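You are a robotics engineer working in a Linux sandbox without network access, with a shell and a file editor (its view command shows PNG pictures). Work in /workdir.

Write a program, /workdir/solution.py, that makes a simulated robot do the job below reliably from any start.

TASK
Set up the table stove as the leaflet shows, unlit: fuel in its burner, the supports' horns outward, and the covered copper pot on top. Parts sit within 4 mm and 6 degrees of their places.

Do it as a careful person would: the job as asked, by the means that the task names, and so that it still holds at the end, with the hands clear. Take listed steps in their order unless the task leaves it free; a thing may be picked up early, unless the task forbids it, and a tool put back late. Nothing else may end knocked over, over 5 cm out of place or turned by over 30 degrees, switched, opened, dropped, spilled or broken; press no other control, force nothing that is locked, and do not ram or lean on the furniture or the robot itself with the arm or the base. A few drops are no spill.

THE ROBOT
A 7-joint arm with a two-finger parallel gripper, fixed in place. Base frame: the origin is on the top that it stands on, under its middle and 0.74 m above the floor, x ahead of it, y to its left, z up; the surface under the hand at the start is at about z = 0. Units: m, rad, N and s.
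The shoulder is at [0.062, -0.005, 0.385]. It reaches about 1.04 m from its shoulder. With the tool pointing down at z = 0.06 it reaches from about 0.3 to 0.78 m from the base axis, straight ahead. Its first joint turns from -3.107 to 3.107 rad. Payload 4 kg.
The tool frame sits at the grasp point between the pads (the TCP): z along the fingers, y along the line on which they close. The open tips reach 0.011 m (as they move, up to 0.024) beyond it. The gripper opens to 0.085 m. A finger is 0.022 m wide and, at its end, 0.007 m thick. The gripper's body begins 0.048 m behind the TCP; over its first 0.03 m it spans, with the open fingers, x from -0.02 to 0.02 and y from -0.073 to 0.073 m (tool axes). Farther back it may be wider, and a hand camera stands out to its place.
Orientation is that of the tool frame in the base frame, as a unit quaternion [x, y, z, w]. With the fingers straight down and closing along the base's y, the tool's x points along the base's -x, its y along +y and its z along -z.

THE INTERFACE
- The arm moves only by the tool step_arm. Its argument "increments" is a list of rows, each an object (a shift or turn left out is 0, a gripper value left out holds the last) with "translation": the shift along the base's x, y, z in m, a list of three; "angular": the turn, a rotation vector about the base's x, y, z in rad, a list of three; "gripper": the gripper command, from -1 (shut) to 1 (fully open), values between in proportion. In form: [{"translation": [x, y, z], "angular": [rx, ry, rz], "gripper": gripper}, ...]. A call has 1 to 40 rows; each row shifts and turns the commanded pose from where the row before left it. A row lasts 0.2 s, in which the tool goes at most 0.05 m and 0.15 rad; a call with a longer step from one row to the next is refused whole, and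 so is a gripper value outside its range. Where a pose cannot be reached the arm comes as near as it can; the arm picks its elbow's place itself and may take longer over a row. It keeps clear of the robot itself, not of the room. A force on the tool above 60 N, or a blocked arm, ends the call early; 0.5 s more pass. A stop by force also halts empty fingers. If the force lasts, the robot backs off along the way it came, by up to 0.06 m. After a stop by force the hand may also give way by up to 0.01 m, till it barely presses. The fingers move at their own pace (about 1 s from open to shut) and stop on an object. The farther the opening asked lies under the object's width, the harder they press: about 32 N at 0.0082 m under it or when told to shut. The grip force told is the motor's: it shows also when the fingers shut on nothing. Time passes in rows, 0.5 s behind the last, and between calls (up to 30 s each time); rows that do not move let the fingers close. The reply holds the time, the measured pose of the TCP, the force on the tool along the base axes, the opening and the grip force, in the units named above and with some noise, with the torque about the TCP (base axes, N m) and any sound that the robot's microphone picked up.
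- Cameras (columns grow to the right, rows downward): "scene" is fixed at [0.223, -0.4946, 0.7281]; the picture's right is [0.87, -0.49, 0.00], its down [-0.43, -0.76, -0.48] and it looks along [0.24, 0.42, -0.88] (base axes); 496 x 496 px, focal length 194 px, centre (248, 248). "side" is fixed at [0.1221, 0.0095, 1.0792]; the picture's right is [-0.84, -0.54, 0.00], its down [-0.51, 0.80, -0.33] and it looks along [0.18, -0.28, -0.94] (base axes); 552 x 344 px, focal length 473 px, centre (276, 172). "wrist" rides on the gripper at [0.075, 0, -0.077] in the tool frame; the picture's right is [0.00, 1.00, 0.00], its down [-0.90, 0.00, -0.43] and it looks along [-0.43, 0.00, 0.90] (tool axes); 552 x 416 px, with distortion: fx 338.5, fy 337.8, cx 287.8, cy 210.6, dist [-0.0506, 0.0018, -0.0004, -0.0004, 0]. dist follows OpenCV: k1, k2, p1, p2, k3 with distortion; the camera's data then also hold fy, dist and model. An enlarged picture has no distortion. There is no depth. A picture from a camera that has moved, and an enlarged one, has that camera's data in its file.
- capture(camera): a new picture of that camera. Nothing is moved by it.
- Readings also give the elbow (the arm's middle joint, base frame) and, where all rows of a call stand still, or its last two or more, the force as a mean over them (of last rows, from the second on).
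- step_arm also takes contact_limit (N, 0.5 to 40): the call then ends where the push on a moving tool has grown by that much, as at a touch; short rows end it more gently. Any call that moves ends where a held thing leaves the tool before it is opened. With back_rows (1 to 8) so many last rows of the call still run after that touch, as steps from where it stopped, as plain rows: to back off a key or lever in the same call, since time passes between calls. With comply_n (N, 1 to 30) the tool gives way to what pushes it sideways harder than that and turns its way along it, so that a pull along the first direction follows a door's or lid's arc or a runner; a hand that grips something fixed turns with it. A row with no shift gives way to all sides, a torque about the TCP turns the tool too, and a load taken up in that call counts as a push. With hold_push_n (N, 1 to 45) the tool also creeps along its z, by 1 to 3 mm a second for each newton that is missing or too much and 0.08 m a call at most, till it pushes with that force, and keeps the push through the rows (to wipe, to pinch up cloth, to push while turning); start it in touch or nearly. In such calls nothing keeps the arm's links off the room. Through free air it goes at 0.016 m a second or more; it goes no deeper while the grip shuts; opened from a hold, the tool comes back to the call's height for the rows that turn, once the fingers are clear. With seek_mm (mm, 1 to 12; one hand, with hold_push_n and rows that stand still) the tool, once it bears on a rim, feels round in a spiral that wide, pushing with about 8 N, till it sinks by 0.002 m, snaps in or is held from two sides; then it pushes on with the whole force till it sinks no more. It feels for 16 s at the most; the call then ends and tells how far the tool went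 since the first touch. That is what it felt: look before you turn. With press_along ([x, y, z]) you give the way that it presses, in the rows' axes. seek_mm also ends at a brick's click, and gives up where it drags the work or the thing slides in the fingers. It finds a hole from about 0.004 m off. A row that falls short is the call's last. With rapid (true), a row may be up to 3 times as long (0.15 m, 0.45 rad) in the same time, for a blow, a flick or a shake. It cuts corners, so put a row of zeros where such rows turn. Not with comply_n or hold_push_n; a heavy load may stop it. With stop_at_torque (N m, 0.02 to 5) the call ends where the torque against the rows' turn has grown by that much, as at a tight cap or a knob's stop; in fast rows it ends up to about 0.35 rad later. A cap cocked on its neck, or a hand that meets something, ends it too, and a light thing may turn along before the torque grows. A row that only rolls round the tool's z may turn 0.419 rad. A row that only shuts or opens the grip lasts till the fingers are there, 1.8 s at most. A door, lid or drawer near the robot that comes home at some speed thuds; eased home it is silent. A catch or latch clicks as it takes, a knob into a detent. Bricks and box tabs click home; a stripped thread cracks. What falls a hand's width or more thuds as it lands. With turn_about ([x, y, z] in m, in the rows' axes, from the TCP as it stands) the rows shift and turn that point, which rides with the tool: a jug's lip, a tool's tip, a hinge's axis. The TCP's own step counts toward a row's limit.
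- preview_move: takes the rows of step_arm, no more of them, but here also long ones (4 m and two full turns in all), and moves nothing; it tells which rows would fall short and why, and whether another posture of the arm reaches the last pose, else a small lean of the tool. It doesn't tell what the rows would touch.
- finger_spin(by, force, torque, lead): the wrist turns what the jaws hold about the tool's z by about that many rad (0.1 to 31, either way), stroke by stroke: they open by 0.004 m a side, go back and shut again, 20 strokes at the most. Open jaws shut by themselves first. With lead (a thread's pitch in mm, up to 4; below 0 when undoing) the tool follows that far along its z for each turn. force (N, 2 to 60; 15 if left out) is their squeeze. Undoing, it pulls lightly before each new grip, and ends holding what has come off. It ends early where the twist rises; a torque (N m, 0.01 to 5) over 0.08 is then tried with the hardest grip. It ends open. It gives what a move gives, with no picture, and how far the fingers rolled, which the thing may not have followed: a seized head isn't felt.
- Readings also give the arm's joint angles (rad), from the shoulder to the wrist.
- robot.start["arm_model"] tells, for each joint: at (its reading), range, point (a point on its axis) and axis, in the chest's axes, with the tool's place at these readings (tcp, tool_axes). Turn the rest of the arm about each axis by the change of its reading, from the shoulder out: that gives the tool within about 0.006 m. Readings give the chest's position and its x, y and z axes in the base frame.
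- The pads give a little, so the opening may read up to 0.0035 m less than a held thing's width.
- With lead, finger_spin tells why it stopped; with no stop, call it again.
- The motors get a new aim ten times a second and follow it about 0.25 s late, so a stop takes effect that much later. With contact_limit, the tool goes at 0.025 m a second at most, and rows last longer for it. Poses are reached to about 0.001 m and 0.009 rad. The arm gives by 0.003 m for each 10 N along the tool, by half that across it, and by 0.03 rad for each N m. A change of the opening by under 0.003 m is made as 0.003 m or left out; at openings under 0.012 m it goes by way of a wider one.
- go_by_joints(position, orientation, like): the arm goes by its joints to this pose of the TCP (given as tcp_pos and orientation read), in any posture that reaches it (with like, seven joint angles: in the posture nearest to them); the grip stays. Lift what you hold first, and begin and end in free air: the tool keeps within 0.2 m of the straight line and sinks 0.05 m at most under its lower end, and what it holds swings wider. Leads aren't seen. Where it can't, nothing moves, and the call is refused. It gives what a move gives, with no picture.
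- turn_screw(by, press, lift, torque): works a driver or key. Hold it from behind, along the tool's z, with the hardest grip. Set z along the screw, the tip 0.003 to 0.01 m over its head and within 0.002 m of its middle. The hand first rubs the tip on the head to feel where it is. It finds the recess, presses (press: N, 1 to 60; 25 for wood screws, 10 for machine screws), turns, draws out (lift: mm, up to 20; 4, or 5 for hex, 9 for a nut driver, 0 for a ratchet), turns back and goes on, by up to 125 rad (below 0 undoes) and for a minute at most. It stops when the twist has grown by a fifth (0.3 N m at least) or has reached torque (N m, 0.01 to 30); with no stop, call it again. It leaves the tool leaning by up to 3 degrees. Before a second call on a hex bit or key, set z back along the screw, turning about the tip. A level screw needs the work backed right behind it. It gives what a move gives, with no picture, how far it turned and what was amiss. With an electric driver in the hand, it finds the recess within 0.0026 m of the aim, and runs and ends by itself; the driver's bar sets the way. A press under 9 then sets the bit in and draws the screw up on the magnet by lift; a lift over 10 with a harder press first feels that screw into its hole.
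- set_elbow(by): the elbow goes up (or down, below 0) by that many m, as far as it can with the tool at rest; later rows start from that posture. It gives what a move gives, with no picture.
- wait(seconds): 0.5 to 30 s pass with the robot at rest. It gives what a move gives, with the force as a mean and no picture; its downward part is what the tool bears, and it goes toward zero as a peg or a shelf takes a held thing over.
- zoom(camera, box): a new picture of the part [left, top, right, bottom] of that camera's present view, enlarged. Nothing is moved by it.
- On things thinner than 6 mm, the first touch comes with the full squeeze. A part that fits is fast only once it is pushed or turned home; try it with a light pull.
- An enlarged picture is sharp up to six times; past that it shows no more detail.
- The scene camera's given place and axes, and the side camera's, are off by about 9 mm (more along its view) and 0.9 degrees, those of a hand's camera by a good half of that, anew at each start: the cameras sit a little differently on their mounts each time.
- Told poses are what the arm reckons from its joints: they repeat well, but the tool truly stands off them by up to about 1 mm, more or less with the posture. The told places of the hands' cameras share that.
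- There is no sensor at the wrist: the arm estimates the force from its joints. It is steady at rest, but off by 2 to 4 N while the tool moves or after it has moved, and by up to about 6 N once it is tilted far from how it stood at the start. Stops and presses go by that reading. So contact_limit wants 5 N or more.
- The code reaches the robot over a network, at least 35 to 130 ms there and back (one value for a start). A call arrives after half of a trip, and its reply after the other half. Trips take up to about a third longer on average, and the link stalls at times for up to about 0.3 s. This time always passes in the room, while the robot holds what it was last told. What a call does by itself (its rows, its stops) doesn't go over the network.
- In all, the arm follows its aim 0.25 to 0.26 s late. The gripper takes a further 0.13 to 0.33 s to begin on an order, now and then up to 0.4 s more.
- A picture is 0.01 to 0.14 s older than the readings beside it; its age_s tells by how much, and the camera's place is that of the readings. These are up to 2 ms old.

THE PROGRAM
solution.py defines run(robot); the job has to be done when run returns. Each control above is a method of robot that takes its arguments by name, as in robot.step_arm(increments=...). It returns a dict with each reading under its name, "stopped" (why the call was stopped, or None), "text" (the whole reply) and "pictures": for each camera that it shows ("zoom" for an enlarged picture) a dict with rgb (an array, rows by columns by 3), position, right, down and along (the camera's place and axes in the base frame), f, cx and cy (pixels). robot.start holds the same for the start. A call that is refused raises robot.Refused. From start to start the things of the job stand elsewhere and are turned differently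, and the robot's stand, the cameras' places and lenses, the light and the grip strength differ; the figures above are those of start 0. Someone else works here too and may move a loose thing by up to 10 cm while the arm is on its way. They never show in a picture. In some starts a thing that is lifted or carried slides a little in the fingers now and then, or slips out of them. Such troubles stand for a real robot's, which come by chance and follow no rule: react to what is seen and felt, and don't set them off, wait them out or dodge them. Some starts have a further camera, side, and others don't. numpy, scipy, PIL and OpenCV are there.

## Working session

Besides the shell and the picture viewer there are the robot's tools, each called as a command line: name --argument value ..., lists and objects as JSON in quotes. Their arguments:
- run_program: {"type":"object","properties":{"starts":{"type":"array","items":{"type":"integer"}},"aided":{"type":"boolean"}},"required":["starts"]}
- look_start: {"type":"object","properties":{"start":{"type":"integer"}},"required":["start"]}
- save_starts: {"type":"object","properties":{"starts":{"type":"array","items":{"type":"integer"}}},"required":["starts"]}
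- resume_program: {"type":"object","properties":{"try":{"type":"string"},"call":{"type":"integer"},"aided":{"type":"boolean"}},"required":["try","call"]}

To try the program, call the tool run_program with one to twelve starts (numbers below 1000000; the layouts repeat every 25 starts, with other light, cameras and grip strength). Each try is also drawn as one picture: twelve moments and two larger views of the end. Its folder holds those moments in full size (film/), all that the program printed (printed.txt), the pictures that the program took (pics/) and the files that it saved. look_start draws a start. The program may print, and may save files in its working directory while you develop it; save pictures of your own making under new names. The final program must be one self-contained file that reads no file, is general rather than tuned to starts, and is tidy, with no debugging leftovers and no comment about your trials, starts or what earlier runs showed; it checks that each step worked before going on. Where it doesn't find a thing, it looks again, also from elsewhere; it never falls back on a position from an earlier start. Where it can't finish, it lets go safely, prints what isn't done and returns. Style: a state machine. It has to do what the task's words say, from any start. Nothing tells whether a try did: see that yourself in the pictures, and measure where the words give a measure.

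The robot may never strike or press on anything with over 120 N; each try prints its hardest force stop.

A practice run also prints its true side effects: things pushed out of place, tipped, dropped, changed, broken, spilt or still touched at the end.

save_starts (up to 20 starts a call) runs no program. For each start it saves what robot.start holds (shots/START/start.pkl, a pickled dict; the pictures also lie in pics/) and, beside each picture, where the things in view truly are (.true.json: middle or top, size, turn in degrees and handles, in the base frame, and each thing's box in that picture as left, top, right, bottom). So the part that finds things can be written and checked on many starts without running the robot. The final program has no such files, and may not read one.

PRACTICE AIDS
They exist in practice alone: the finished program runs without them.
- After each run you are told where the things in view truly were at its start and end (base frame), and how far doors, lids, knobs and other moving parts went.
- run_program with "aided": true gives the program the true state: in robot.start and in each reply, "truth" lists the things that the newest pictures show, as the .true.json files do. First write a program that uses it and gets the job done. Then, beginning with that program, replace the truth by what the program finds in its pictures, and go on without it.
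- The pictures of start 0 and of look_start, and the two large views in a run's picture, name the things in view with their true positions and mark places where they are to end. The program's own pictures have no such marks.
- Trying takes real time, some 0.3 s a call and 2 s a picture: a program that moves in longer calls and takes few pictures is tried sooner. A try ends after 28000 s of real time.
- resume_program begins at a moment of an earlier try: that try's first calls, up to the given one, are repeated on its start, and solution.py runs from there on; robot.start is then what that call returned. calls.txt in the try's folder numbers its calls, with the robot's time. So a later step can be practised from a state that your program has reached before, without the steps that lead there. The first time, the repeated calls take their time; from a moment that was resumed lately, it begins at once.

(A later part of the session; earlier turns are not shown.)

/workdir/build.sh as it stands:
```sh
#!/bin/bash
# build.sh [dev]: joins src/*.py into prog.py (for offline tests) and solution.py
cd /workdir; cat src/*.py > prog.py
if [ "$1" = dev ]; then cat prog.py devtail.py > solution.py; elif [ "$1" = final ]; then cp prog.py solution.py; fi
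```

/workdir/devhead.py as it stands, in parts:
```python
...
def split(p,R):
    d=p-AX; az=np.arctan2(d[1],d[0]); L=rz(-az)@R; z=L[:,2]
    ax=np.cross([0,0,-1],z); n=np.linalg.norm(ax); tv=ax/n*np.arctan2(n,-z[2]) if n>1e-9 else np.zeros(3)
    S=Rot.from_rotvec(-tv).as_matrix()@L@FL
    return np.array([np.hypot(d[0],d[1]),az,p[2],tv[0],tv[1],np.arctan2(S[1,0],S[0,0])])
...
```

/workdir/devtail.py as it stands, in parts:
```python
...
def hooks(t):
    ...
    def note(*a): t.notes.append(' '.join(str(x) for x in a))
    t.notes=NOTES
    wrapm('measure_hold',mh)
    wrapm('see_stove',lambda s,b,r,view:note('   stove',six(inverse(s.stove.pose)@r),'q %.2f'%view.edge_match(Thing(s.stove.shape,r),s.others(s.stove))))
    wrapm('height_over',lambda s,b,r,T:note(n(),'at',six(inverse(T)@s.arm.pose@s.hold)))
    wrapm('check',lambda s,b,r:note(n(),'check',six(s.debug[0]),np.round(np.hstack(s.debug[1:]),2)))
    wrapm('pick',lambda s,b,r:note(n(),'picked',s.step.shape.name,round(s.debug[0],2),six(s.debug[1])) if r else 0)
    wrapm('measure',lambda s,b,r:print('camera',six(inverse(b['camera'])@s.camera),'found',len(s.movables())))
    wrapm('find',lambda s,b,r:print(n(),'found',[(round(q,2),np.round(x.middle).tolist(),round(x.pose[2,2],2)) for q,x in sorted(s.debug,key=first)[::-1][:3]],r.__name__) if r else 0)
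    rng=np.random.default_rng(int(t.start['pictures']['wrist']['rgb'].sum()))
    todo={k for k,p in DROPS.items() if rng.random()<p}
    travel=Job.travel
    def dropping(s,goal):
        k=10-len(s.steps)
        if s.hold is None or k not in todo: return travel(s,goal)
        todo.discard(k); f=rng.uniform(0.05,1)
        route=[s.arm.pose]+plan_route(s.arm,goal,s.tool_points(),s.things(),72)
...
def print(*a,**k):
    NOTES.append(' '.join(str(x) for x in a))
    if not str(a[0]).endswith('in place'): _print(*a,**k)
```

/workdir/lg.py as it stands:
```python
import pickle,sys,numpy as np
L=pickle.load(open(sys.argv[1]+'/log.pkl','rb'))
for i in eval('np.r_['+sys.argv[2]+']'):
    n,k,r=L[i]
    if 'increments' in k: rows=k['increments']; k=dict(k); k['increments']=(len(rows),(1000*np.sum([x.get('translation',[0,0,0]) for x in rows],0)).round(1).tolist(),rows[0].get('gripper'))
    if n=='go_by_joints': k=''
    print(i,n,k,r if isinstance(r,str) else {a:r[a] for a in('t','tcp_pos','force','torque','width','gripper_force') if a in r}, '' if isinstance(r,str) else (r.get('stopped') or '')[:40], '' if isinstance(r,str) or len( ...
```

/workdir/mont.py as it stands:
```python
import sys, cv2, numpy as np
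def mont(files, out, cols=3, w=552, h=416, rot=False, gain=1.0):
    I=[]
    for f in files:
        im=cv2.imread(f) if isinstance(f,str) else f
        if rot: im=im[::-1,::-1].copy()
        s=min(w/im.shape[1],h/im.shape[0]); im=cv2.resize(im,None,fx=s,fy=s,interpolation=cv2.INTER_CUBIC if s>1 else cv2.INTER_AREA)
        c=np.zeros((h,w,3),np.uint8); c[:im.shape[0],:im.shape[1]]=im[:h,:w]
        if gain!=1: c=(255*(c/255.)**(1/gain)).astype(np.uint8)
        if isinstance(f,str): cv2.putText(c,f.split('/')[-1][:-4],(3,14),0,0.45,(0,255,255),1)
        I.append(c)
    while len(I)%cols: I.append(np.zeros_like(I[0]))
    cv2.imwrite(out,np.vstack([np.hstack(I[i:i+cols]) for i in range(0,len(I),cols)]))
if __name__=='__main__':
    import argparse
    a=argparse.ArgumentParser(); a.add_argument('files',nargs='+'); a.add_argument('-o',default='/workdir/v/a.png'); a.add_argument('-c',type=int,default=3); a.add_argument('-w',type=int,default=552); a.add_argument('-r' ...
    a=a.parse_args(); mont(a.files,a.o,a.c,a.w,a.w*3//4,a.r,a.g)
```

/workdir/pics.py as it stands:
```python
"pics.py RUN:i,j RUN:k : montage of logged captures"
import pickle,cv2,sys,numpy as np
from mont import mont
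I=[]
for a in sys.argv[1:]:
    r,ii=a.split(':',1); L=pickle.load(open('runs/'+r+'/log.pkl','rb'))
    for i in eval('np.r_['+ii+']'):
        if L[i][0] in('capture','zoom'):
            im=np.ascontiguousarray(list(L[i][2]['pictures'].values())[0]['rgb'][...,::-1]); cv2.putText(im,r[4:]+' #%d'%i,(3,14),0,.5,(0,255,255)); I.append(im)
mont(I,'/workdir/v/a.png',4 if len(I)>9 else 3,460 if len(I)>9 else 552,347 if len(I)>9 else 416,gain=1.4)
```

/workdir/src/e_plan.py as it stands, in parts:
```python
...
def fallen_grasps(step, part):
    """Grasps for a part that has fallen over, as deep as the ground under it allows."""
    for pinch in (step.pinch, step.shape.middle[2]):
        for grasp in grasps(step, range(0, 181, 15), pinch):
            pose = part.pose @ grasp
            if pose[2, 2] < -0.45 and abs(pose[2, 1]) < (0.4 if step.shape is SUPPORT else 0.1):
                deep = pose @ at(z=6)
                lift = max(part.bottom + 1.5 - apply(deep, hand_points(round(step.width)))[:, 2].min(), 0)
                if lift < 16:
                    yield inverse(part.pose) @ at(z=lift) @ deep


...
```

```bash
cd /workdir && sed -i 's/for pinch in (step.pinch, step.shape.middle\[2\]):/for pinch in (step.pinch, step.pinch \/ 2):/' src/e_plan.py && sed -i 's/^DROPS=.*/DROPS={0:.3,1:.4,2:.3,3:.6,4:.5,5:.5,6:.5,7:.4,8:.3,9:.4}/' devtail.py && sed -i "s/\[(round(q,2),np.round(x.middle).tolist(),round(x.pose\[2,2\],2)) for q,x in sorted(s.debug,key=first)\[::-1\]\[:3\]\]/['%.2f %d %d %d up %.2f'%(q,*x.middle,x.pose[2,2]) for q,x in sorted(s.debug,key=first)[::-1][:2]]/" devtail.py && ./build.sh dev
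```

```text
(no output)
```

run_program --starts '[201,202,204,205,206,208,210,212]'

```text
start 201: the program ran to its end; ended at 298 s after 184 calls; force stops 0; side effects: none; picture: runs/016_start201/film.png
truly, at the start (base frame, m): stove base middle [0.36, -0.348, 0.021], turned 0.0 degrees; fuel cup middle [0.205, -0.122, 0.012], turned -94.0 degrees; fuel block middle [0.318, -0.094, 0.014], turned 125.0 degrees; flame spreader middle [0.512, -0.417, 0.026], turned -180.0 degrees; pot support middle [0.188, -0.225, 0.05], turned -81.0 degrees; pot support middle [0.146, -0.231, 0.05], turned -81.0 degrees; pot support middle [0.105, -0.237, 0.05], turned -81.0 degrees; pot support middle [0.063, -0.244, 0.05], turned -81.0 degrees; trivet ring middle [0.65, -0.216, 0.007], turned 176.0 degrees; copper pot middle [0.145, -0.365, 0.028], turned 180.0 degrees; wooden pot lid middle [0.726, -0.508, 0.017], turned -146.0 degrees; leaflet middle [0.337, -0.567, 0.133], turned 180.0 degrees; support holder middle [0.125, -0.233, 0.011], turned -171.0 degrees
truly, at the end (base frame, m): stove base middle [0.36, -0.348, 0.021], turned 0.0 degrees; fuel cup middle [0.36, -0.348, 0.046], turned 164.0 degrees; fuel block middle [0.36, -0.348, 0.057], turned 43.0 degrees; flame spreader middle [0.361, -0.348, 0.06], turned 150.0 degrees; pot support middle [0.188, -0.225, 0.05], turned -81.0 degrees; pot support middle [0.146, -0.231, 0.05], turned -81.0 degrees; pot support middle [0.105, -0.237, 0.05], turned -81.0 degrees; pot support middle [0.019, -0.25, 0.019], turned -89.0 degrees; trivet ring middle [0.65, -0.216, 0.007], turned 176.0 degrees; copper pot middle [0.145, -0.365, 0.028], turned 180.0 degrees; wooden pot lid middle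 [0.726, -0.508, 0.017], turned -146.0 degrees; support holder middle [0.125, -0.233, 0.011], turned -171.0 degrees
camera [-0.2, 4.1, 11.0, 0.1, -0.2, 0.5] found 7
pick: the fuel cup is not between the fingers
#66 PRACTICE DROP fuel block [-169.2, -17.0, 70.9]
place: the fuel block has slipped
#73 found ['0.68 339 -182 13 up 1.00', '0.49 340 -183 47 up 1.00'] pick
#105 PRACTICE DROP flame spreader [67.1, 152.5, 91.5]
place: the flame spreader has slipped
#114 found ['0.93 519 -409 26 up 1.00', '0.51 514 -409 49 up 0.99'] pick
#148 PRACTICE DROP pot support [-95.7, -294.5, 103.6]
place: the pot support has slipped
#157 found ['0.65 20 -249 24 up -0.20', '0.63 20 -248 10 up 0.05'] pick
#159 go_by_joints stopped: the arm was blocked; the commanded pose is now the measured one 0.0485
pick: the arm was blocked; the commanded pose is now the measured one
#162 go_by_joints stopped: the arm was blocked; the commanded pose is now the measured one 0.0485
pick: the arm was blocked; the commanded pose is now the measured one
#165 go_by_joints stopped: the arm was blocked (forearm on something outside); the commanded pose is now the measured one 0.0485
pick: the arm was blocked (forearm on something outside); the commanded pose is now the measured one
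#168 go_by_joints stopped: the arm was blocked; the commanded pose is now the measured one 0.0485
pick: the arm was blocked; the commanded pose is now the measured one
#171 go_by_joints stopped: the arm was blocked (forearm on something outside); the commanded pose is now the measured one 0.0485
pick: the arm was blocked (forearm on something outside); the commanded pose is now the measured one
#174 go_by_joints stopped: the arm was blocked (forearm on something outside); the commanded pose is now the measured one 0.0485
pick: the arm was blocked (forearm on something outside); the commanded pose is now the measured one
#177 go_by_joints stopped: the arm was blocked (forearm on something outside); the commanded pose is now the measured one 0.0485
pick: the arm was blocked (forearm on something outside); the commanded pose is now the measured one
#180 go_by_joints stopped: the arm was blocked; the commanded pose is now the measured one 0.0485
pick: the arm was blocked; the commanded pose is now the measured one
#183 go_by_joints stopped: the arm was blocked; the commanded pose is now the measured one 0.0485
pick: the arm was blocked; the commanded pose is now the measured one
Not done: pot support, pot support, pot support, pot support, trivet ring, copper pot, wooden pot lid
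calls 185 t 297.9 wall 340

start 202: the program ran to its end; ended at 1287 s after 355 calls; force stops 0; side effects: none; picture: runs/016_start202/film.png
truly, at the start (base frame, m): stove base middle [0.494, -0.082, 0.021], turned -35.0 degrees; fuel cup middle [0.389, -0.247, 0.012], turned -166.0 degrees; fuel block middle [0.254, -0.243, 0.014], turned -93.0 degrees; flame spreader middle [0.446, 0.184, 0.026], turned -9.0 degrees; pot support middle [0.535, -0.304, 0.05], turned 59.0 degrees; pot support middle [0.571, -0.326, 0.05], turned 59.0 degrees; pot support middle [0.607, -0.348, 0.05], turned 59.0 degrees; pot support middle [0.643, -0.37, 0.05], turned 59.0 degrees; trivet ring middle [0.296, 0.027, 0.007], turned -39.0 degrees; copper pot middle [0.717, -0.244, 0.028], turned -38.0 degrees; wooden pot lid middle [0.221, 0.237, 0.017], turned 21.0 degrees; leaflet middle [0.76, 0.046, 0.133], turned -46.0 degrees
truly, at the end (base frame, m): stove base middle [0.494, -0.082, 0.021], turned -35.0 degrees; fuel cup middle [0.495, -0.082, 0.046], turned -156.0 degrees; fuel block middle [0.494, -0.081, 0.057], turned -39.0 degrees; flame spreader middle [0.494, -0.082, 0.06], turned -25.0 degrees; pot support middle [0.506, -0.35, 0.028], turned -122.0 degrees; pot support middle [0.571, -0.326, 0.05], turned 59.0 degrees; pot support middle [0.607, -0.348, 0.05], turned 59.0 degrees; pot support middle [0.643, -0.37, 0.05], turned 59.0 degrees; trivet ring middle [0.296, 0.027, 0.007], turned -39.0 degrees; copper pot middle [0.717, -0.244, 0.028], turned -38.0 degrees; wooden pot lid middle [0.221, 0.237, 0.017], turned 21.0 degrees; support holder middle [0.589, -0.338, 0.011], turned -31.0 degrees
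camera [-1.7, 2.6, -9.1, -0.3, 0.1, -0.1] found 7
#75 PRACTICE DROP flame spreader [142.1, 115.5, 96.7]
place: the flame spreader has slipped
#82 found ['0.94 443 119 26 up 1.00', '0.41 446 121 50 up 0.99'] pick
#115 PRACTICE DROP pot support [-149.3, -160.7, 97.5]
place: the pot support has slipped
find: the pot support is not to be seen
find: the pot support is not to be seen
find: the pot support is not to be seen
find: the pot support is not to be seen
find: the pot support is not to be seen
find: the pot support is not to be seen
find: the pot support is not to be seen
find: the pot support is not to be seen
find: the pot support is not to be seen
Not done: pot support, pot support, pot support, pot support, trivet ring, copper pot, wooden pot lid
calls 356 t 1286.5 wall 1525

start 204: the program ran to its end; ended at 521 s after 345 calls; force stops 0; side effects: none; picture: runs/016_start204/film.png
truly, at the start (base frame, m): stove base middle [0.375, 0.339, 0.021], turned 13.0 degrees; fuel cup middle [0.22, 0.104, 0.012], turned -173.0 degrees; fuel block middle [-0.012, 0.438, 0.014], turned 159.0 degrees; flame spreader middle [0.374, 0.082, 0.026], turned -60.0 degrees; pot support middle [0.652, 0.224, 0.05], turned 89.0 degrees; pot support middle [0.694, 0.223, 0.05], turned 89.0 degrees; pot support middle [0.736, 0.222, 0.05], turned 89.0 degrees; pot support middle [0.778, 0.221, 0.05], turned 89.0 degrees; trivet ring middle [0.145, 0.267, 0.007], turned 13.0 degrees; copper pot middle [0.691, 0.364, 0.028], turned -9.0 degrees; wooden pot lid middle [0.159, 0.457, 0.017], turned 92.0 degrees; support holder middle [0.715, 0.221, 0.011], turned -1.0 degrees; leaflet middle [0.46, 0.574, 0.133], turned 0.0 degrees
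truly, at the end (base frame, m): stove base middle [0.375, 0.339, 0.021], turned 13.0 degrees; fuel block middle [0.375, 0.338, 0.057], turned 157.0 degrees; flame spreader middle [0.375, 0.339, 0.06], turned -66.0 degrees; pot support middle [0.36, 0.403, 0.062], turned 103.0 degrees; pot support middle [0.31, 0.324, 0.062], turned -167.0 degrees; pot support middle [0.439, 0.354, 0.062], turned 13.0 degrees; pot support middle [0.546, 0.241, 0.004], turned -152.0 degrees; trivet ring middle [0.145, 0.267, 0.007], turned 13.0 degrees; copper pot middle [0.692, 0.367, 0.028], turned -9.0 degrees; wooden pot lid middle [0.159, 0.457, 0.017], turned 92.0 degrees; support holder middle [0.715, 0.221, 0.011], turned -1.0 degrees; leaflet middle [0.46, 0.574, 0.133], turned 0.0 degrees
camera [2.3, -1.2, -0.3, -0.6, 0.2, 0.0] found 7
#123 PRACTICE DROP pot support [-72.8, -196.7, 71.8]
place: the pot support has slipped
#131 found ['0.74 546 236 3 up 0.00', '0.71 546 236 3 up 0.00'] pick
regrasp: the pot support has to be taken anew
#212 PRACTICE DROP pot support [-145.3, -266.9, 70.3]
place: the pot support has slipped
#221 found ['0.91 607 263 3 up 0.00', '0.71 607 263 3 up 0.00'] pick
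regrasp: the pot support has to be taken anew
regrasp: the pot support has to be taken anew
regrasp: the pot support has to be taken anew
regrasp: the pot support has to be taken anew
regrasp: the pot support has to be taken anew
regrasp: the pot support has to be taken anew
regrasp: the pot support has to be taken anew
regrasp: the pot support has to be taken anew
#344 step_arm stopped: stopped in row 4: the held thing left the tool; the commanded pose is now the measured one 0.0
pick: stopped in row 4: the held thing left the tool; the commanded pose is now the measured one
Not done: pot support, trivet ring, copper pot, wooden pot lid
calls 346 t 520.6 wall 627

start 205: the program ran to its end; ended at 484 s after 304 calls; force stops 0; side effects: none; picture: runs/016_start205/film.png
truly, at the start (base frame, m): stove base middle [0.342, -0.139, 0.021], turned -89.0 degrees; fuel cup middle [0.183, 0.026, 0.012], turned -26.0 degrees; fuel block middle [0.205, -0.207, 0.014], turned -27.0 degrees; flame spreader middle [0.376, 0.021, 0.026], turned 17.0 degrees; pot support middle [0.238, -0.309, 0.05], turned -19.0 degrees; pot support middle [0.224, -0.349, 0.05], turned -19.0 degrees; pot support middle [0.211, -0.389, 0.05], turned -19.0 degrees; pot support middle [0.197, -0.429, 0.05], turned -19.0 degrees; trivet ring middle [0.239, 0.162, 0.007], turned -85.0 degrees; copper pot middle [0.381, -0.41, 0.028], turned -94.0 degrees; wooden pot lid middle [0.432, 0.278, 0.017], turned 65.0 degrees; leaflet middle [0.574, -0.16, 0.133], turned -90.0 degrees
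truly, at the end (base frame, m): stove base middle [0.342, -0.139, 0.021], turned -89.0 degrees; fuel cup middle [0.341, -0.139, 0.046], turned -10.0 degrees; fuel block middle [0.342, -0.138, 0.057], turned -38.0 degrees; flame spreader middle [0.342, -0.139, 0.06], turned -12.0 degrees; pot support middle [0.407, -0.137, 0.062], turned 2.0 degrees; pot support middle [0.34, -0.072, 0.062], turned 92.0 degrees; pot support middle [0.343, -0.204, 0.062], turned -88.0 degrees; pot support middle [0.276, -0.14, 0.062], turned -179.0 degrees; trivet ring middle [0.343, -0.138, 0.103], turned -113.0 degrees; copper pot middle [0.344, -0.138, 0.129], turned -89.0 degrees; wooden pot lid middle [0.341, -0.139, 0.167], turned -53.0 degrees; leaflet middle [0.574, -0.16, 0.133], turned -90.0 degrees; support holder middle [0.217, -0.369, 0.011], turned -109.0 degrees
camera [3.3, 2.3, -5.0, 0.1, -0.1, 0.2] found 7
#54 PRACTICE DROP fuel block [-134.6, -66.0, 72.2]
place: the fuel block has slipped
#63 found ['0.70 209 -203 6 up 1.00', '0.37 204 -203 18 up 0.00'] pick
regrasp: the fuel block has to be taken anew
#272 PRACTICE DROP wooden pot lid [103.4, 416.7, 113.2]
place: the wooden pot lid has slipped
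#280 found ['0.88 434 280 17 up 1.00', '0.45 431 277 42 up 0.99'] pick
The stove is set up.
calls 305 t 483.5 wall 604

start 206: the program ran to its end; ended at 576 s after 208 calls; force stops 0; side effects: none; picture: runs/016_start206/film.png
truly, at the start (base frame, m): stove base middle [0.394, 0.075, 0.021], turned -35.0 degrees; fuel cup middle [0.248, 0.167, 0.012], turned 51.0 degrees; fuel block middle [0.255, 0.27, 0.014], turned 140.0 degrees; flame spreader middle [0.184, 0.033, 0.026], turned 65.0 degrees; pot support middle [0.463, -0.164, 0.05], turned 25.0 degrees; pot support middle [0.481, -0.202, 0.05], turned 25.0 degrees; pot support middle [0.499, -0.24, 0.05], turned 25.0 degrees; pot support middle [0.517, -0.278, 0.05], turned 25.0 degrees; trivet ring middle [0.115, 0.282, 0.007], turned -43.0 degrees; copper pot middle [0.597, -0.071, 0.028], turned -47.0 degrees; wooden pot lid middle [0.267, 0.513, 0.017], turned -163.0 degrees; support holder middle [0.489, -0.222, 0.011], turned -65.0 degrees; leaflet middle [0.608, 0.187, 0.133], turned -45.0 degrees
truly, at the end (base frame, m): stove base middle [0.394, 0.075, 0.021], turned -35.0 degrees; fuel cup middle [0.394, 0.076, 0.046], turned 59.0 degrees; fuel block middle [0.394, 0.076, 0.057], turned 150.0 degrees; flame spreader middle [0.203, 0.072, 0.027], turned -90.0 degrees; pot support middle [0.463, -0.164, 0.05], turned 25.0 degrees; pot support middle [0.481, -0.202, 0.05], turned 25.0 degrees; pot support middle [0.499, -0.24, 0.05], turned 25.0 degrees; pot support middle [0.517, -0.278, 0.05], turned 25.0 degrees; trivet ring middle [0.115, 0.282, 0.007], turned -43.0 degrees; copper pot middle [0.597, -0.071, 0.028], turned -47.0 degrees; wooden pot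 lid middle [0.267, 0.513, 0.017], turned -163.0 degrees; leaflet middle [0.608, 0.187, 0.133], turned -45.0 degrees; support holder middle [0.489, -0.222, 0.011], turned -65.0 degrees
camera [-3.9, -0.4, 1.2, 0.4, -1.0, -0.0] found 7
place: the fuel cup has shifted in the fingers
#77 PRACTICE DROP flame spreader [-28.8, 35.3, 93.4]
place: the flame spreader has slipped
#95 found ['0.51 206 69 35 up 0.00', '0.39 194 73 26 up 1.00'] pick
pick: the flame spreader is not where it was
#113 found ['0.45 195 72 26 up 1.00', '0.42 207 72 35 up 0.00'] pick
pick: the flame spreader is not where it was
#123 found ['0.45 210 68 35 up 0.00', '0.31 214 68 26 up 1.00'] pick
pick: the flame spreader is not where it was
#139 found ['0.49 211 75 35 up 0.00', '0.44 195 72 26 up 1.00'] pick
pick: the flame spreader is not where it was
#151 found ['0.48 211 71 35 up 0.00', '0.33 200 69 59 up 1.00'] pick
pick: the flame spreader is not where it was
#165 found ['0.48 209 80 35 up 0.00', '0.43 195 73 26 up 1.00'] pick
pick: the flame spreader is not where it was
#176 found ['0.54 204 69 35 up 0.00', '0.47 201 81 68 up 0.00'] pick
pick: the flame spreader is not where it was
#189 found ['0.50 211 71 35 up 0.00', '0.40 194 72 26 up 1.00'] pick
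pick: the flame spreader is not where it was
#202 found ['0.42 216 69 35 up 0.00', '0.32 213 67 26 up 1.00'] pick
pick: the flame spreader is not where it was
Not done: flame spreader, pot support, pot support, pot support, pot support, trivet ring, copper pot, wooden pot lid
calls 209 t 575.5 wall 820

start 208: the program ran to its end; ended at 1429 s after 439 calls; force stops 0; side effects: none; picture: runs/016_start208/film.png
truly, at the start (base frame, m): stove base middle [0.43, 0.349, 0.021], turned -3.0 degrees; fuel cup middle [0.377, 0.177, 0.012], turned -83.0 degrees; fuel block middle [0.228, 0.336, 0.014], turned 19.0 degrees; flame spreader middle [0.193, 0.445, 0.026], turned -123.0 degrees; pot support middle [0.585, 0.132, 0.05], turned 119.0 degrees; pot support middle [0.621, 0.153, 0.05], turned 119.0 degrees; pot support middle [0.658, 0.173, 0.05], turned 119.0 degrees; pot support middle [0.694, 0.194, 0.05], turned 119.0 degrees; trivet ring middle [0.163, 0.221, 0.007], turned -1.0 degrees; copper pot middle [0.682, 0.367, 0.028], turned -7.0 degrees; wooden pot lid middle [0.034, 0.468, 0.017], turned 98.0 degrees
truly, at the end (base frame, m): stove base middle [0.43, 0.349, 0.021], turned -3.0 degrees; fuel cup middle [0.43, 0.35, 0.046], turned -41.0 degrees; flame spreader middle [0.43, 0.348, 0.06], turned -175.0 degrees; pot support middle [0.365, 0.353, 0.062], turned 177.0 degrees; pot support middle [0.54, 0.302, 0.004], turned 177.0 degrees; pot support middle [0.658, 0.173, 0.05], turned 119.0 degrees; pot support middle [0.694, 0.194, 0.05], turned 119.0 degrees; trivet ring middle [0.163, 0.221, 0.007], turned -1.0 degrees; copper pot middle [0.682, 0.367, 0.028], turned -7.0 degrees; wooden pot lid middle [0.034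, 0.468, 0.017], turned 98.0 degrees; support holder middle [0.64, 0.162, 0.011], turned 29.0 degrees; leaflet middle [0.5, 0.567, 0.133], turned 0.0 degrees
camera [-2.1, -2.2, -7.9, 0.0, 0.2, 0.1] found 7
#31 PRACTICE DROP fuel cup [-65.6, 7.7, 67.9]
place: the fuel cup has slipped
#40 found ['0.88 417 281 45 up 1.00', '0.85 417 281 45 up -1.00'] pick
#71 PRACTICE DROP fuel block [-0.1, 119.9, 76.0]
place: the fuel block has slipped
#79 found ['0.67 305 354 13 up 1.00', '0.52 301 354 47 up 1.00'] pick
#111 PRACTICE DROP flame spreader [83.8, 241.8, 65.0]
place: the flame spreader has slipped
#120 found ['0.95 195 447 26 up 1.00', '0.45 193 445 40 up 0.99'] pick
#180 PRACTICE DROP pot support [1.7, -77.7, 97.0]
place: the pot support has slipped
find: the pot support is not to be seen
#224 REFUSED go_by_joints it found no way there; nothing moved [ 1.49  0.42 -0.42  1.45  0.53  1.57 -2.23]
#229 REFUSED go_by_joints it found no way there; nothing moved [ 1.51  0.3  -0.    1.51  0.    1.33 -1.33]
find: the pot support is not to be seen
find: the pot support is not to be seen
find: the pot support is not to be seen
#304 REFUSED go_by_joints it found no way there; nothing moved [ 1.49  0.42 -0.42  1.45  0.53  1.57 -2.23]
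#309 REFUSED go_by_joints it found no way there; nothing moved [ 1.51  0.3  -0.    1.51  0.    1.33 -1.33]
find: the pot support is not to be seen
#336 found ['0.50 -302 367 1 up -0.03', '0.37 -288 356 37 up 0.00'] pick
pick: no way to take the pot support
#356 REFUSED go_by_joints it found no way there; nothing moved [ 1.49  0.42 -0.42  1.45  0.53  1.57 -2.23]
#361 REFUSED go_by_joints it found no way there; nothing moved [ 1.51  0.3  -0.    1.51  0.    1.33 -1.33]
find: the pot support is not to be seen
#399 REFUSED go_by_joints it found no way there; nothing moved [ 1.56  0.42  0.    1.34  0.    1.38 -0.86]
find: the pot support is not to be seen
#432 found ['0.44 521 284 3 up 0.00', '0.36 521 281 3 up 0.00'] pick
pick: the fingers do not get round the pot support
Not done: pot support, pot support, pot support, trivet ring, copper pot, wooden pot lid
calls 440 t 1428.9 wall 1655

start 210: the program ran to its end; ended at 477 s after 234 calls; force stops 0; side effects: none; picture: runs/016_start210/film.png
truly, at the start (base frame, m): stove base middle [0.3, -0.434, 0.021], turned -89.0 degrees; fuel cup middle [0.116, -0.383, 0.012], turned 12.0 degrees; fuel block middle [0.246, -0.291, 0.014], turned -53.0 degrees; flame spreader middle [0.36, -0.264, 0.026], turned 25.0 degrees; pot support middle [0.135, -0.551, 0.05], turned -6.0 degrees; pot support middle [0.131, -0.592, 0.05], turned -6.0 degrees; pot support middle [0.127, -0.634, 0.05], turned -6.0 degrees; pot support middle [0.123, -0.676, 0.05], turned -6.0 degrees; trivet ring middle [0.127, -0.227, 0.007], turned -83.0 degrees; copper pot middle [0.324, -0.664, 0.028], turned -98.0 degrees; wooden pot lid middle [0.359, -0.031, 0.017], turned -89.0 degrees; support holder middle [0.128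, -0.613, 0.011], turned -96.0 degrees
truly, at the end (base frame, m): stove base middle [0.3, -0.434, 0.021], turned -89.0 degrees; fuel cup middle [0.3, -0.435, 0.046], turned 12.0 degrees; flame spreader middle [0.299, -0.434, 0.06], turned -4.0 degrees; pot support middle [0.365, -0.433, 0.062], turned 1.0 degrees; pot support middle [0.298, -0.368, 0.062], turned 91.0 degrees; pot support middle [0.242, -0.608, 0.004], turned -44.0 degrees; pot support middle [0.123, -0.676, 0.05], turned -6.0 degrees; trivet ring middle [0.127, -0.227, 0.007], turned -83.0 degrees; copper pot middle [0.324, -0.667, 0.028], turned -97.0 degrees; wooden pot lid middle [0.359, -0.031, 0.017], turned -89.0 degrees; support holder middle [0.128, -0.613, 0.011], turned -96.0 degrees; leaflet middle [0.574, -0.46, 0.133], turned -90.0 degrees
camera [-1.3, 2.4, -5.0, -1.1, 0.2, 0.3] found 7
#51 PRACTICE DROP fuel block [-53.6, 142.1, 68.3]
place: the fuel block has slipped
#59 found ['0.67 246 -291 13 up 1.00', '0.46 246 -293 47 up 1.00'] pick
#164 PRACTICE DROP pot support [-17.3, -87.6, 72.2]
place: the pot support has slipped
#172 found ['0.85 241 -607 3 up 0.00', '0.74 242 -607 3 up 0.00'] pick
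pick: no way to take the pot support
#180 found ['0.92 241 -606 3 up 0.00', '0.79 241 -607 3 up 0.00'] pick
pick: no way to take the pot support
#187 found ['0.90 241 -606 3 up 0.00', '0.80 242 -606 3 up 0.00'] pick
pick: no way to take the pot support
#194 found ['0.91 241 -606 3 up 0.00', '0.76 240 -608 37 up 0.00'] pick
pick: no way to take the pot support
#202 found ['0.92 241 -606 3 up 0.00', '0.75 242 -606 3 up 0.00'] pick
pick: no way to take the pot support
#210 found ['0.85 241 -607 3 up 0.00', '0.74 242 -606 3 up 0.00'] pick
pick: no way to take the pot support
#218 found ['0.91 241 -606 3 up 0.00', '0.78 241 -607 3 up 0.00'] pick
pick: no way to take the pot support
#225 found ['0.88 241 -606 3 up 0.00', '0.73 242 -607 3 up 0.00'] pick
pick: no way to take the pot support
#232 found ['0.89 241 -606 3 up 0.00', '0.74 241 -607 3 up 0.00'] pick
pick: no way to take the pot support
Not done: pot support, pot support, trivet ring, copper pot, wooden pot lid
calls 235 t 476.8 wall 585

start 212: the program ran to its end; ended at 1162 s after 334 calls; force stops 0; side effects: none; picture: runs/016_start212/film.png
truly, at the start (base frame, m): stove base middle [0.408, 0.153, 0.021], turned 103.0 degrees; fuel cup middle [0.295, 0.351, 0.012], turned 143.0 degrees; fuel block middle [0.418, 0.338, 0.014], turned -120.0 degrees; flame spreader middle [0.462, 0.42, 0.026], turned 100.0 degrees; pot support middle [0.688, 0.156, 0.05], turned 115.0 degrees; pot support middle [0.726, 0.174, 0.05], turned 115.0 degrees; pot support middle [0.764, 0.191, 0.05], turned 115.0 degrees; pot support middle [0.802, 0.209, 0.05], turned 115.0 degrees; trivet ring middle [0.163, 0.277, 0.007], turned -4.0 degrees; copper pot middle [0.733, 0.364, 0.028], turned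 -13.0 degrees; wooden pot lid middle [0.118, 0.471, 0.017], turned 114.0 degrees; leaflet middle [0.51, 0.574, 0.133], turned 0.0 degrees
truly, at the end (base frame, m): stove base middle [0.408, 0.153, 0.021], turned 103.0 degrees; fuel cup middle [0.408, 0.154, 0.046], turned 100.0 degrees; fuel block middle [0.408, 0.153, 0.057], turned -137.0 degrees; flame spreader middle [0.408, 0.153, 0.06], turned 98.0 degrees; pot support middle [0.552, 0.169, 0.016], turned 114.0 degrees; pot support middle [0.726, 0.174, 0.05], turned 115.0 degrees; pot support middle [0.764, 0.191, 0.05], turned 115.0 degrees; pot support middle [0.802, 0.209, 0.05], turned 115.0 degrees; trivet ring middle [0.163, 0.277, 0.007], turned -4.0 degrees; copper pot middle [0.733, 0.364, 0.028], turned -13.0 degrees; wooden pot lid middle [0.118, 0.471, 0.017], turned 114.0 degrees; support holder middle [0.745, 0.181, 0.011], turned 25.0 degrees
camera [-2.2, 0.4, -1.9, 0.2, 0.5, -0.1] found 7
#31 PRACTICE DROP fuel cup [184.1, 45.8, 71.6]
place: the fuel cup has slipped
#41 found ['0.92 336 323 12 up 1.00', '0.90 336 323 12 up -1.00'] pick
#124 PRACTICE DROP pot support [45.2, -134.3, 72.2]
place: the pot support has slipped
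find: the pot support is not to be seen
find: the pot support is not to be seen
find: the pot support is not to be seen
find: the pot support is not to be seen
#229 REFUSED go_by_joints it found no way there; nothing moved [ 1.6   0.43 -0.41  1.42  0.53  1.59 -2.21]
find: the pot support is not to be seen
find: the pot support is not to be seen
find: the pot support is not to be seen
#295 REFUSED go_by_joints it found no way there; nothing moved [ 1.48  0.17 -0.    1.75  0.46  1.25 -1.71]
#298 REFUSED go_by_joints it found no way there; nothing moved [ 1.51  0.23  0.    1.57  0.2   1.26 -1.2 ]
find: the pot support is not to be seen
find: the pot support is not to be seen
Not done: pot support, pot support, pot support, pot support, trivet ring, copper pot, wooden pot lid
calls 335 t 1162.0 wall 1439
```

```bash
cd /workdir && ls runs | grep 016 && (timeout 560 python snap.py 016_start201 016_start204 016_start205 016_start210 016_start206 > s1.log 2>&1 &) ; python lg.py runs/016_start201 157:163 | cut -c1-260; python - <<'EOF'
import pickle,numpy as np
for r in ('201','202','206','208','212'):
    L=pickle.load(open(f'/workdir/runs/016_start{r}/log.pkl','rb')); k={'201':148,'202':115,'206':77,'208':180,'212':124}[r]
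    print(r,[i for i in range(k,min(k+25,len(L))) if L[i][0]=='capture'])
L=pickle.load(open('/workdir/runs/016_start201/log.pkl','rb'))
for i in (158,159,162,165):
    print(i,L[i][1].get('like') and np.round(L[i][1]['like'],2),L[i][1].get('position') and np.round(L[i][1]['position'],3),L[i][2]['joint angles'],L[i][2]['elbow'],L[i][2]['tcp_pos'])
EOF
```

```text
016_start201
016_start202
016_start204
016_start205
016_start206
016_start208
016_start210
016_start212
157 capture {'camera': 'wrist'} {}  
158 step_arm {'increments': (1, [0, 0, 0], 0.12941176470588234)} {'t': 266.6, 'tcp_pos': [-0.0328, -0.24, 0.189], 'force': [0.2, -1.1, 0.4], 'torque': [0.17, 0.08, -0.17], 'width': 0.0485, 'gripper_force': 0.1}  
159 go_by_joints  {'t': 271.4, 'tcp_pos': [-0.0447, -0.2512, 0.1509], 'force': [-0.3, -2.6, 0.1], 'torque': [0.35, 0.08, -0.04], 'width': 0.0485, 'gripper_force': 0.1} the arm was blocked; the commanded pose  
160 step_arm {'increments': (1, [0, 0, 0], 0.12941176470588234)} {'t': 272.2, 'tcp_pos': [-0.0448, -0.2512, 0.1508], 'force': [-0.3, -2.5, 0.3], 'torque': [0.35, 0.09, -0.05], 'width': 0.0485, 'gripper_force': 0.1}  
161 step_arm {'increments': (1, [0, 0, 0], 0.12941176470588234)} {'t': 272.9, 'tcp_pos': [-0.0448, -0.2512, 0.1508], 'force': [-0.3, -2.4, 0.2], 'torque': [0.34, 0.08, -0.06], 'width': 0.0485, 'gripper_force': 0.1}  
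162 go_by_joints  {'t': 275.0, 'tcp_pos': [-0.0396, -0.2524, 0.1494], 'force': [-0.5, -0.9, -0.7], 'torque': [0.13, 0.01, -0.27], 'width': 0.0485, 'gripper_force': 0.1} the arm was blocked; the commanded pose  
201 [154, 157]
202 [121, 123, 125, 127, 129, 131, 133, 136, 138]
206 [82, 85, 87, 89, 92, 95, 100]
208 [186, 188, 191, 193, 195, 197, 199, 201, 204]
212 [129, 132, 134, 136, 139, 141, 143, 145, 148]
158 None None [-2.388, 0.473, -0.019, 2.278, -0.529, 0.731, 2.662] [-0.0831, -0.1269, 0.7598] [-0.0328, -0.24, 0.189]
159 [-2.47  0.98 -0.    1.93 -0.51  0.93 -0.22] [-0.06  -0.252  0.083] [-2.398, 0.684, 0.01, 2.136, -0.536, 0.826, 1.435] [-0.1401, -0.1759, 0.711] [-0.0447, -0.2512, 0.1509]
162 [-2.47  0.98 -0.    1.93 -0.51  0.93 -0.22] [-0.06  -0.252  0.083] [-2.395, 0.698, 0.007, 2.131, -0.543, 0.836, 1.279] [-0.1418, -0.18, 0.707] [-0.0396, -0.2524, 0.1494]
165 [-2.47  0.98 -0.    1.93 -0.51  0.93 -0.22] [-0.06  -0.252  0.083] [-2.391, 0.71, 0.005, 2.126, -0.543, 0.843, 1.164] [-0.1441, -0.1831, 0.704] [-0.0366, -0.2526, 0.1477]
```

View /workdir/runs/016_start201/film.png

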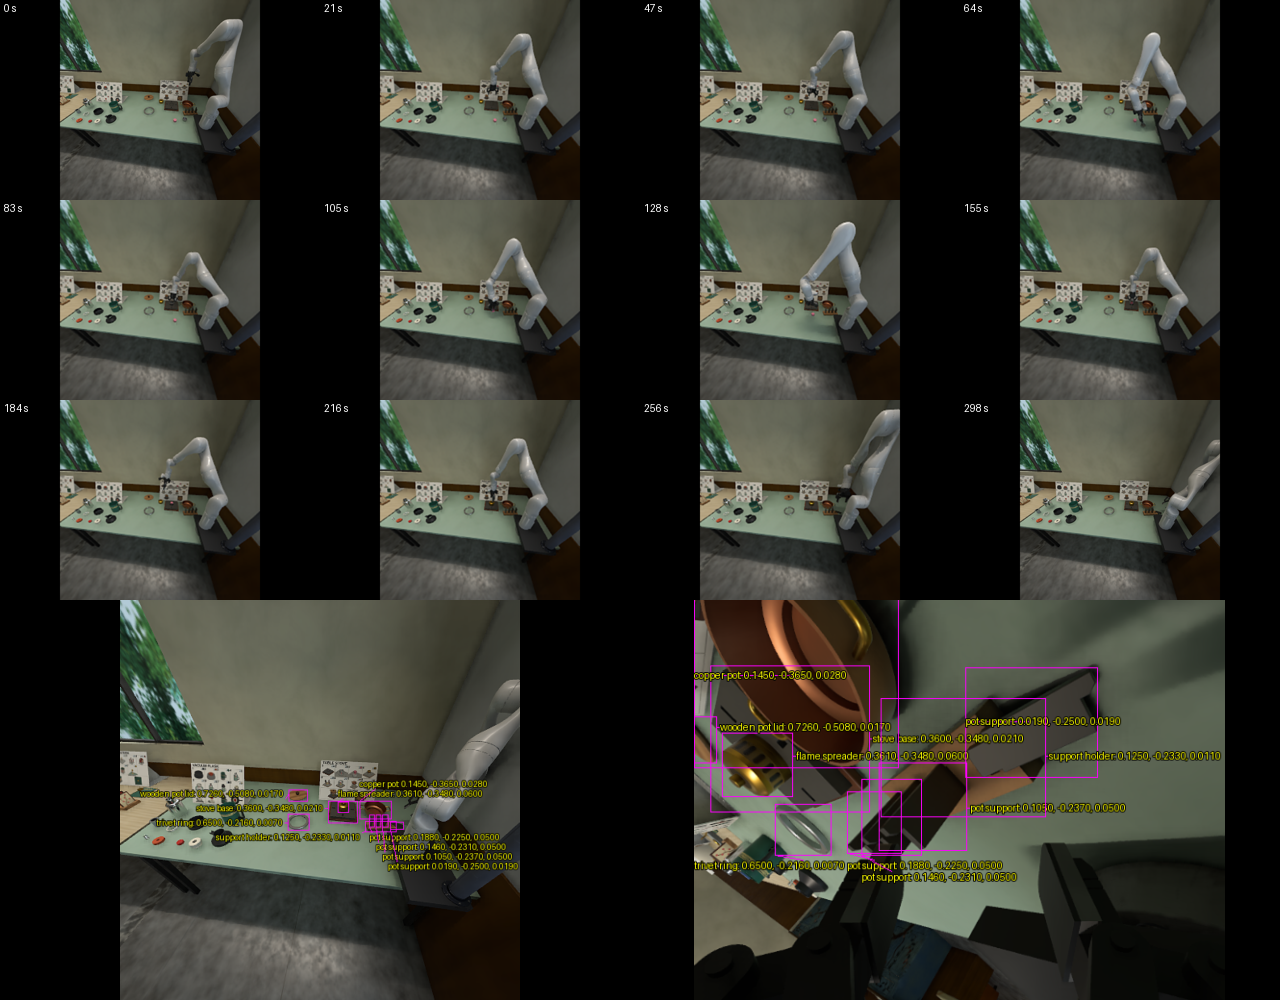

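```bash
cd /workdir && python pics.py 016_start202:121 016_start206:82,85 016_start208:186 016_start210:172 016_start212:129 && python - <<'EOF'
import pickle,glob,numpy as np
for f in sorted(glob.glob('/workdir/runs/01[45]*/log.pkl')):
    L=pickle.load(open(f,'rb')); R=[r for _,_,r in L if isinstance(r,dict) and 'elbow' in r]
    print(f.split('/')[3][4:].replace('start',''),'%d/%d'%(1000*min(r['elbow'][0] for r in R),1000*min(r['tcp_pos'][0] for r in R)),end='  ')
EOF
```

```text
101 -66/46  103 -18/29  107 71/245  108 99/32  109 -29/-105  11 52/50  110 45/99  112 35/148  113 68/79  115 -171/-204  116 101/124  14 -70/-156  0 -156/-73  103 -17/29  107 22/-60  109 7/-20  11 -126/9  17 -1/48  18 179/286  19 43/50  20 87/35  21 67/84  23 129/121  24 103/101  
```

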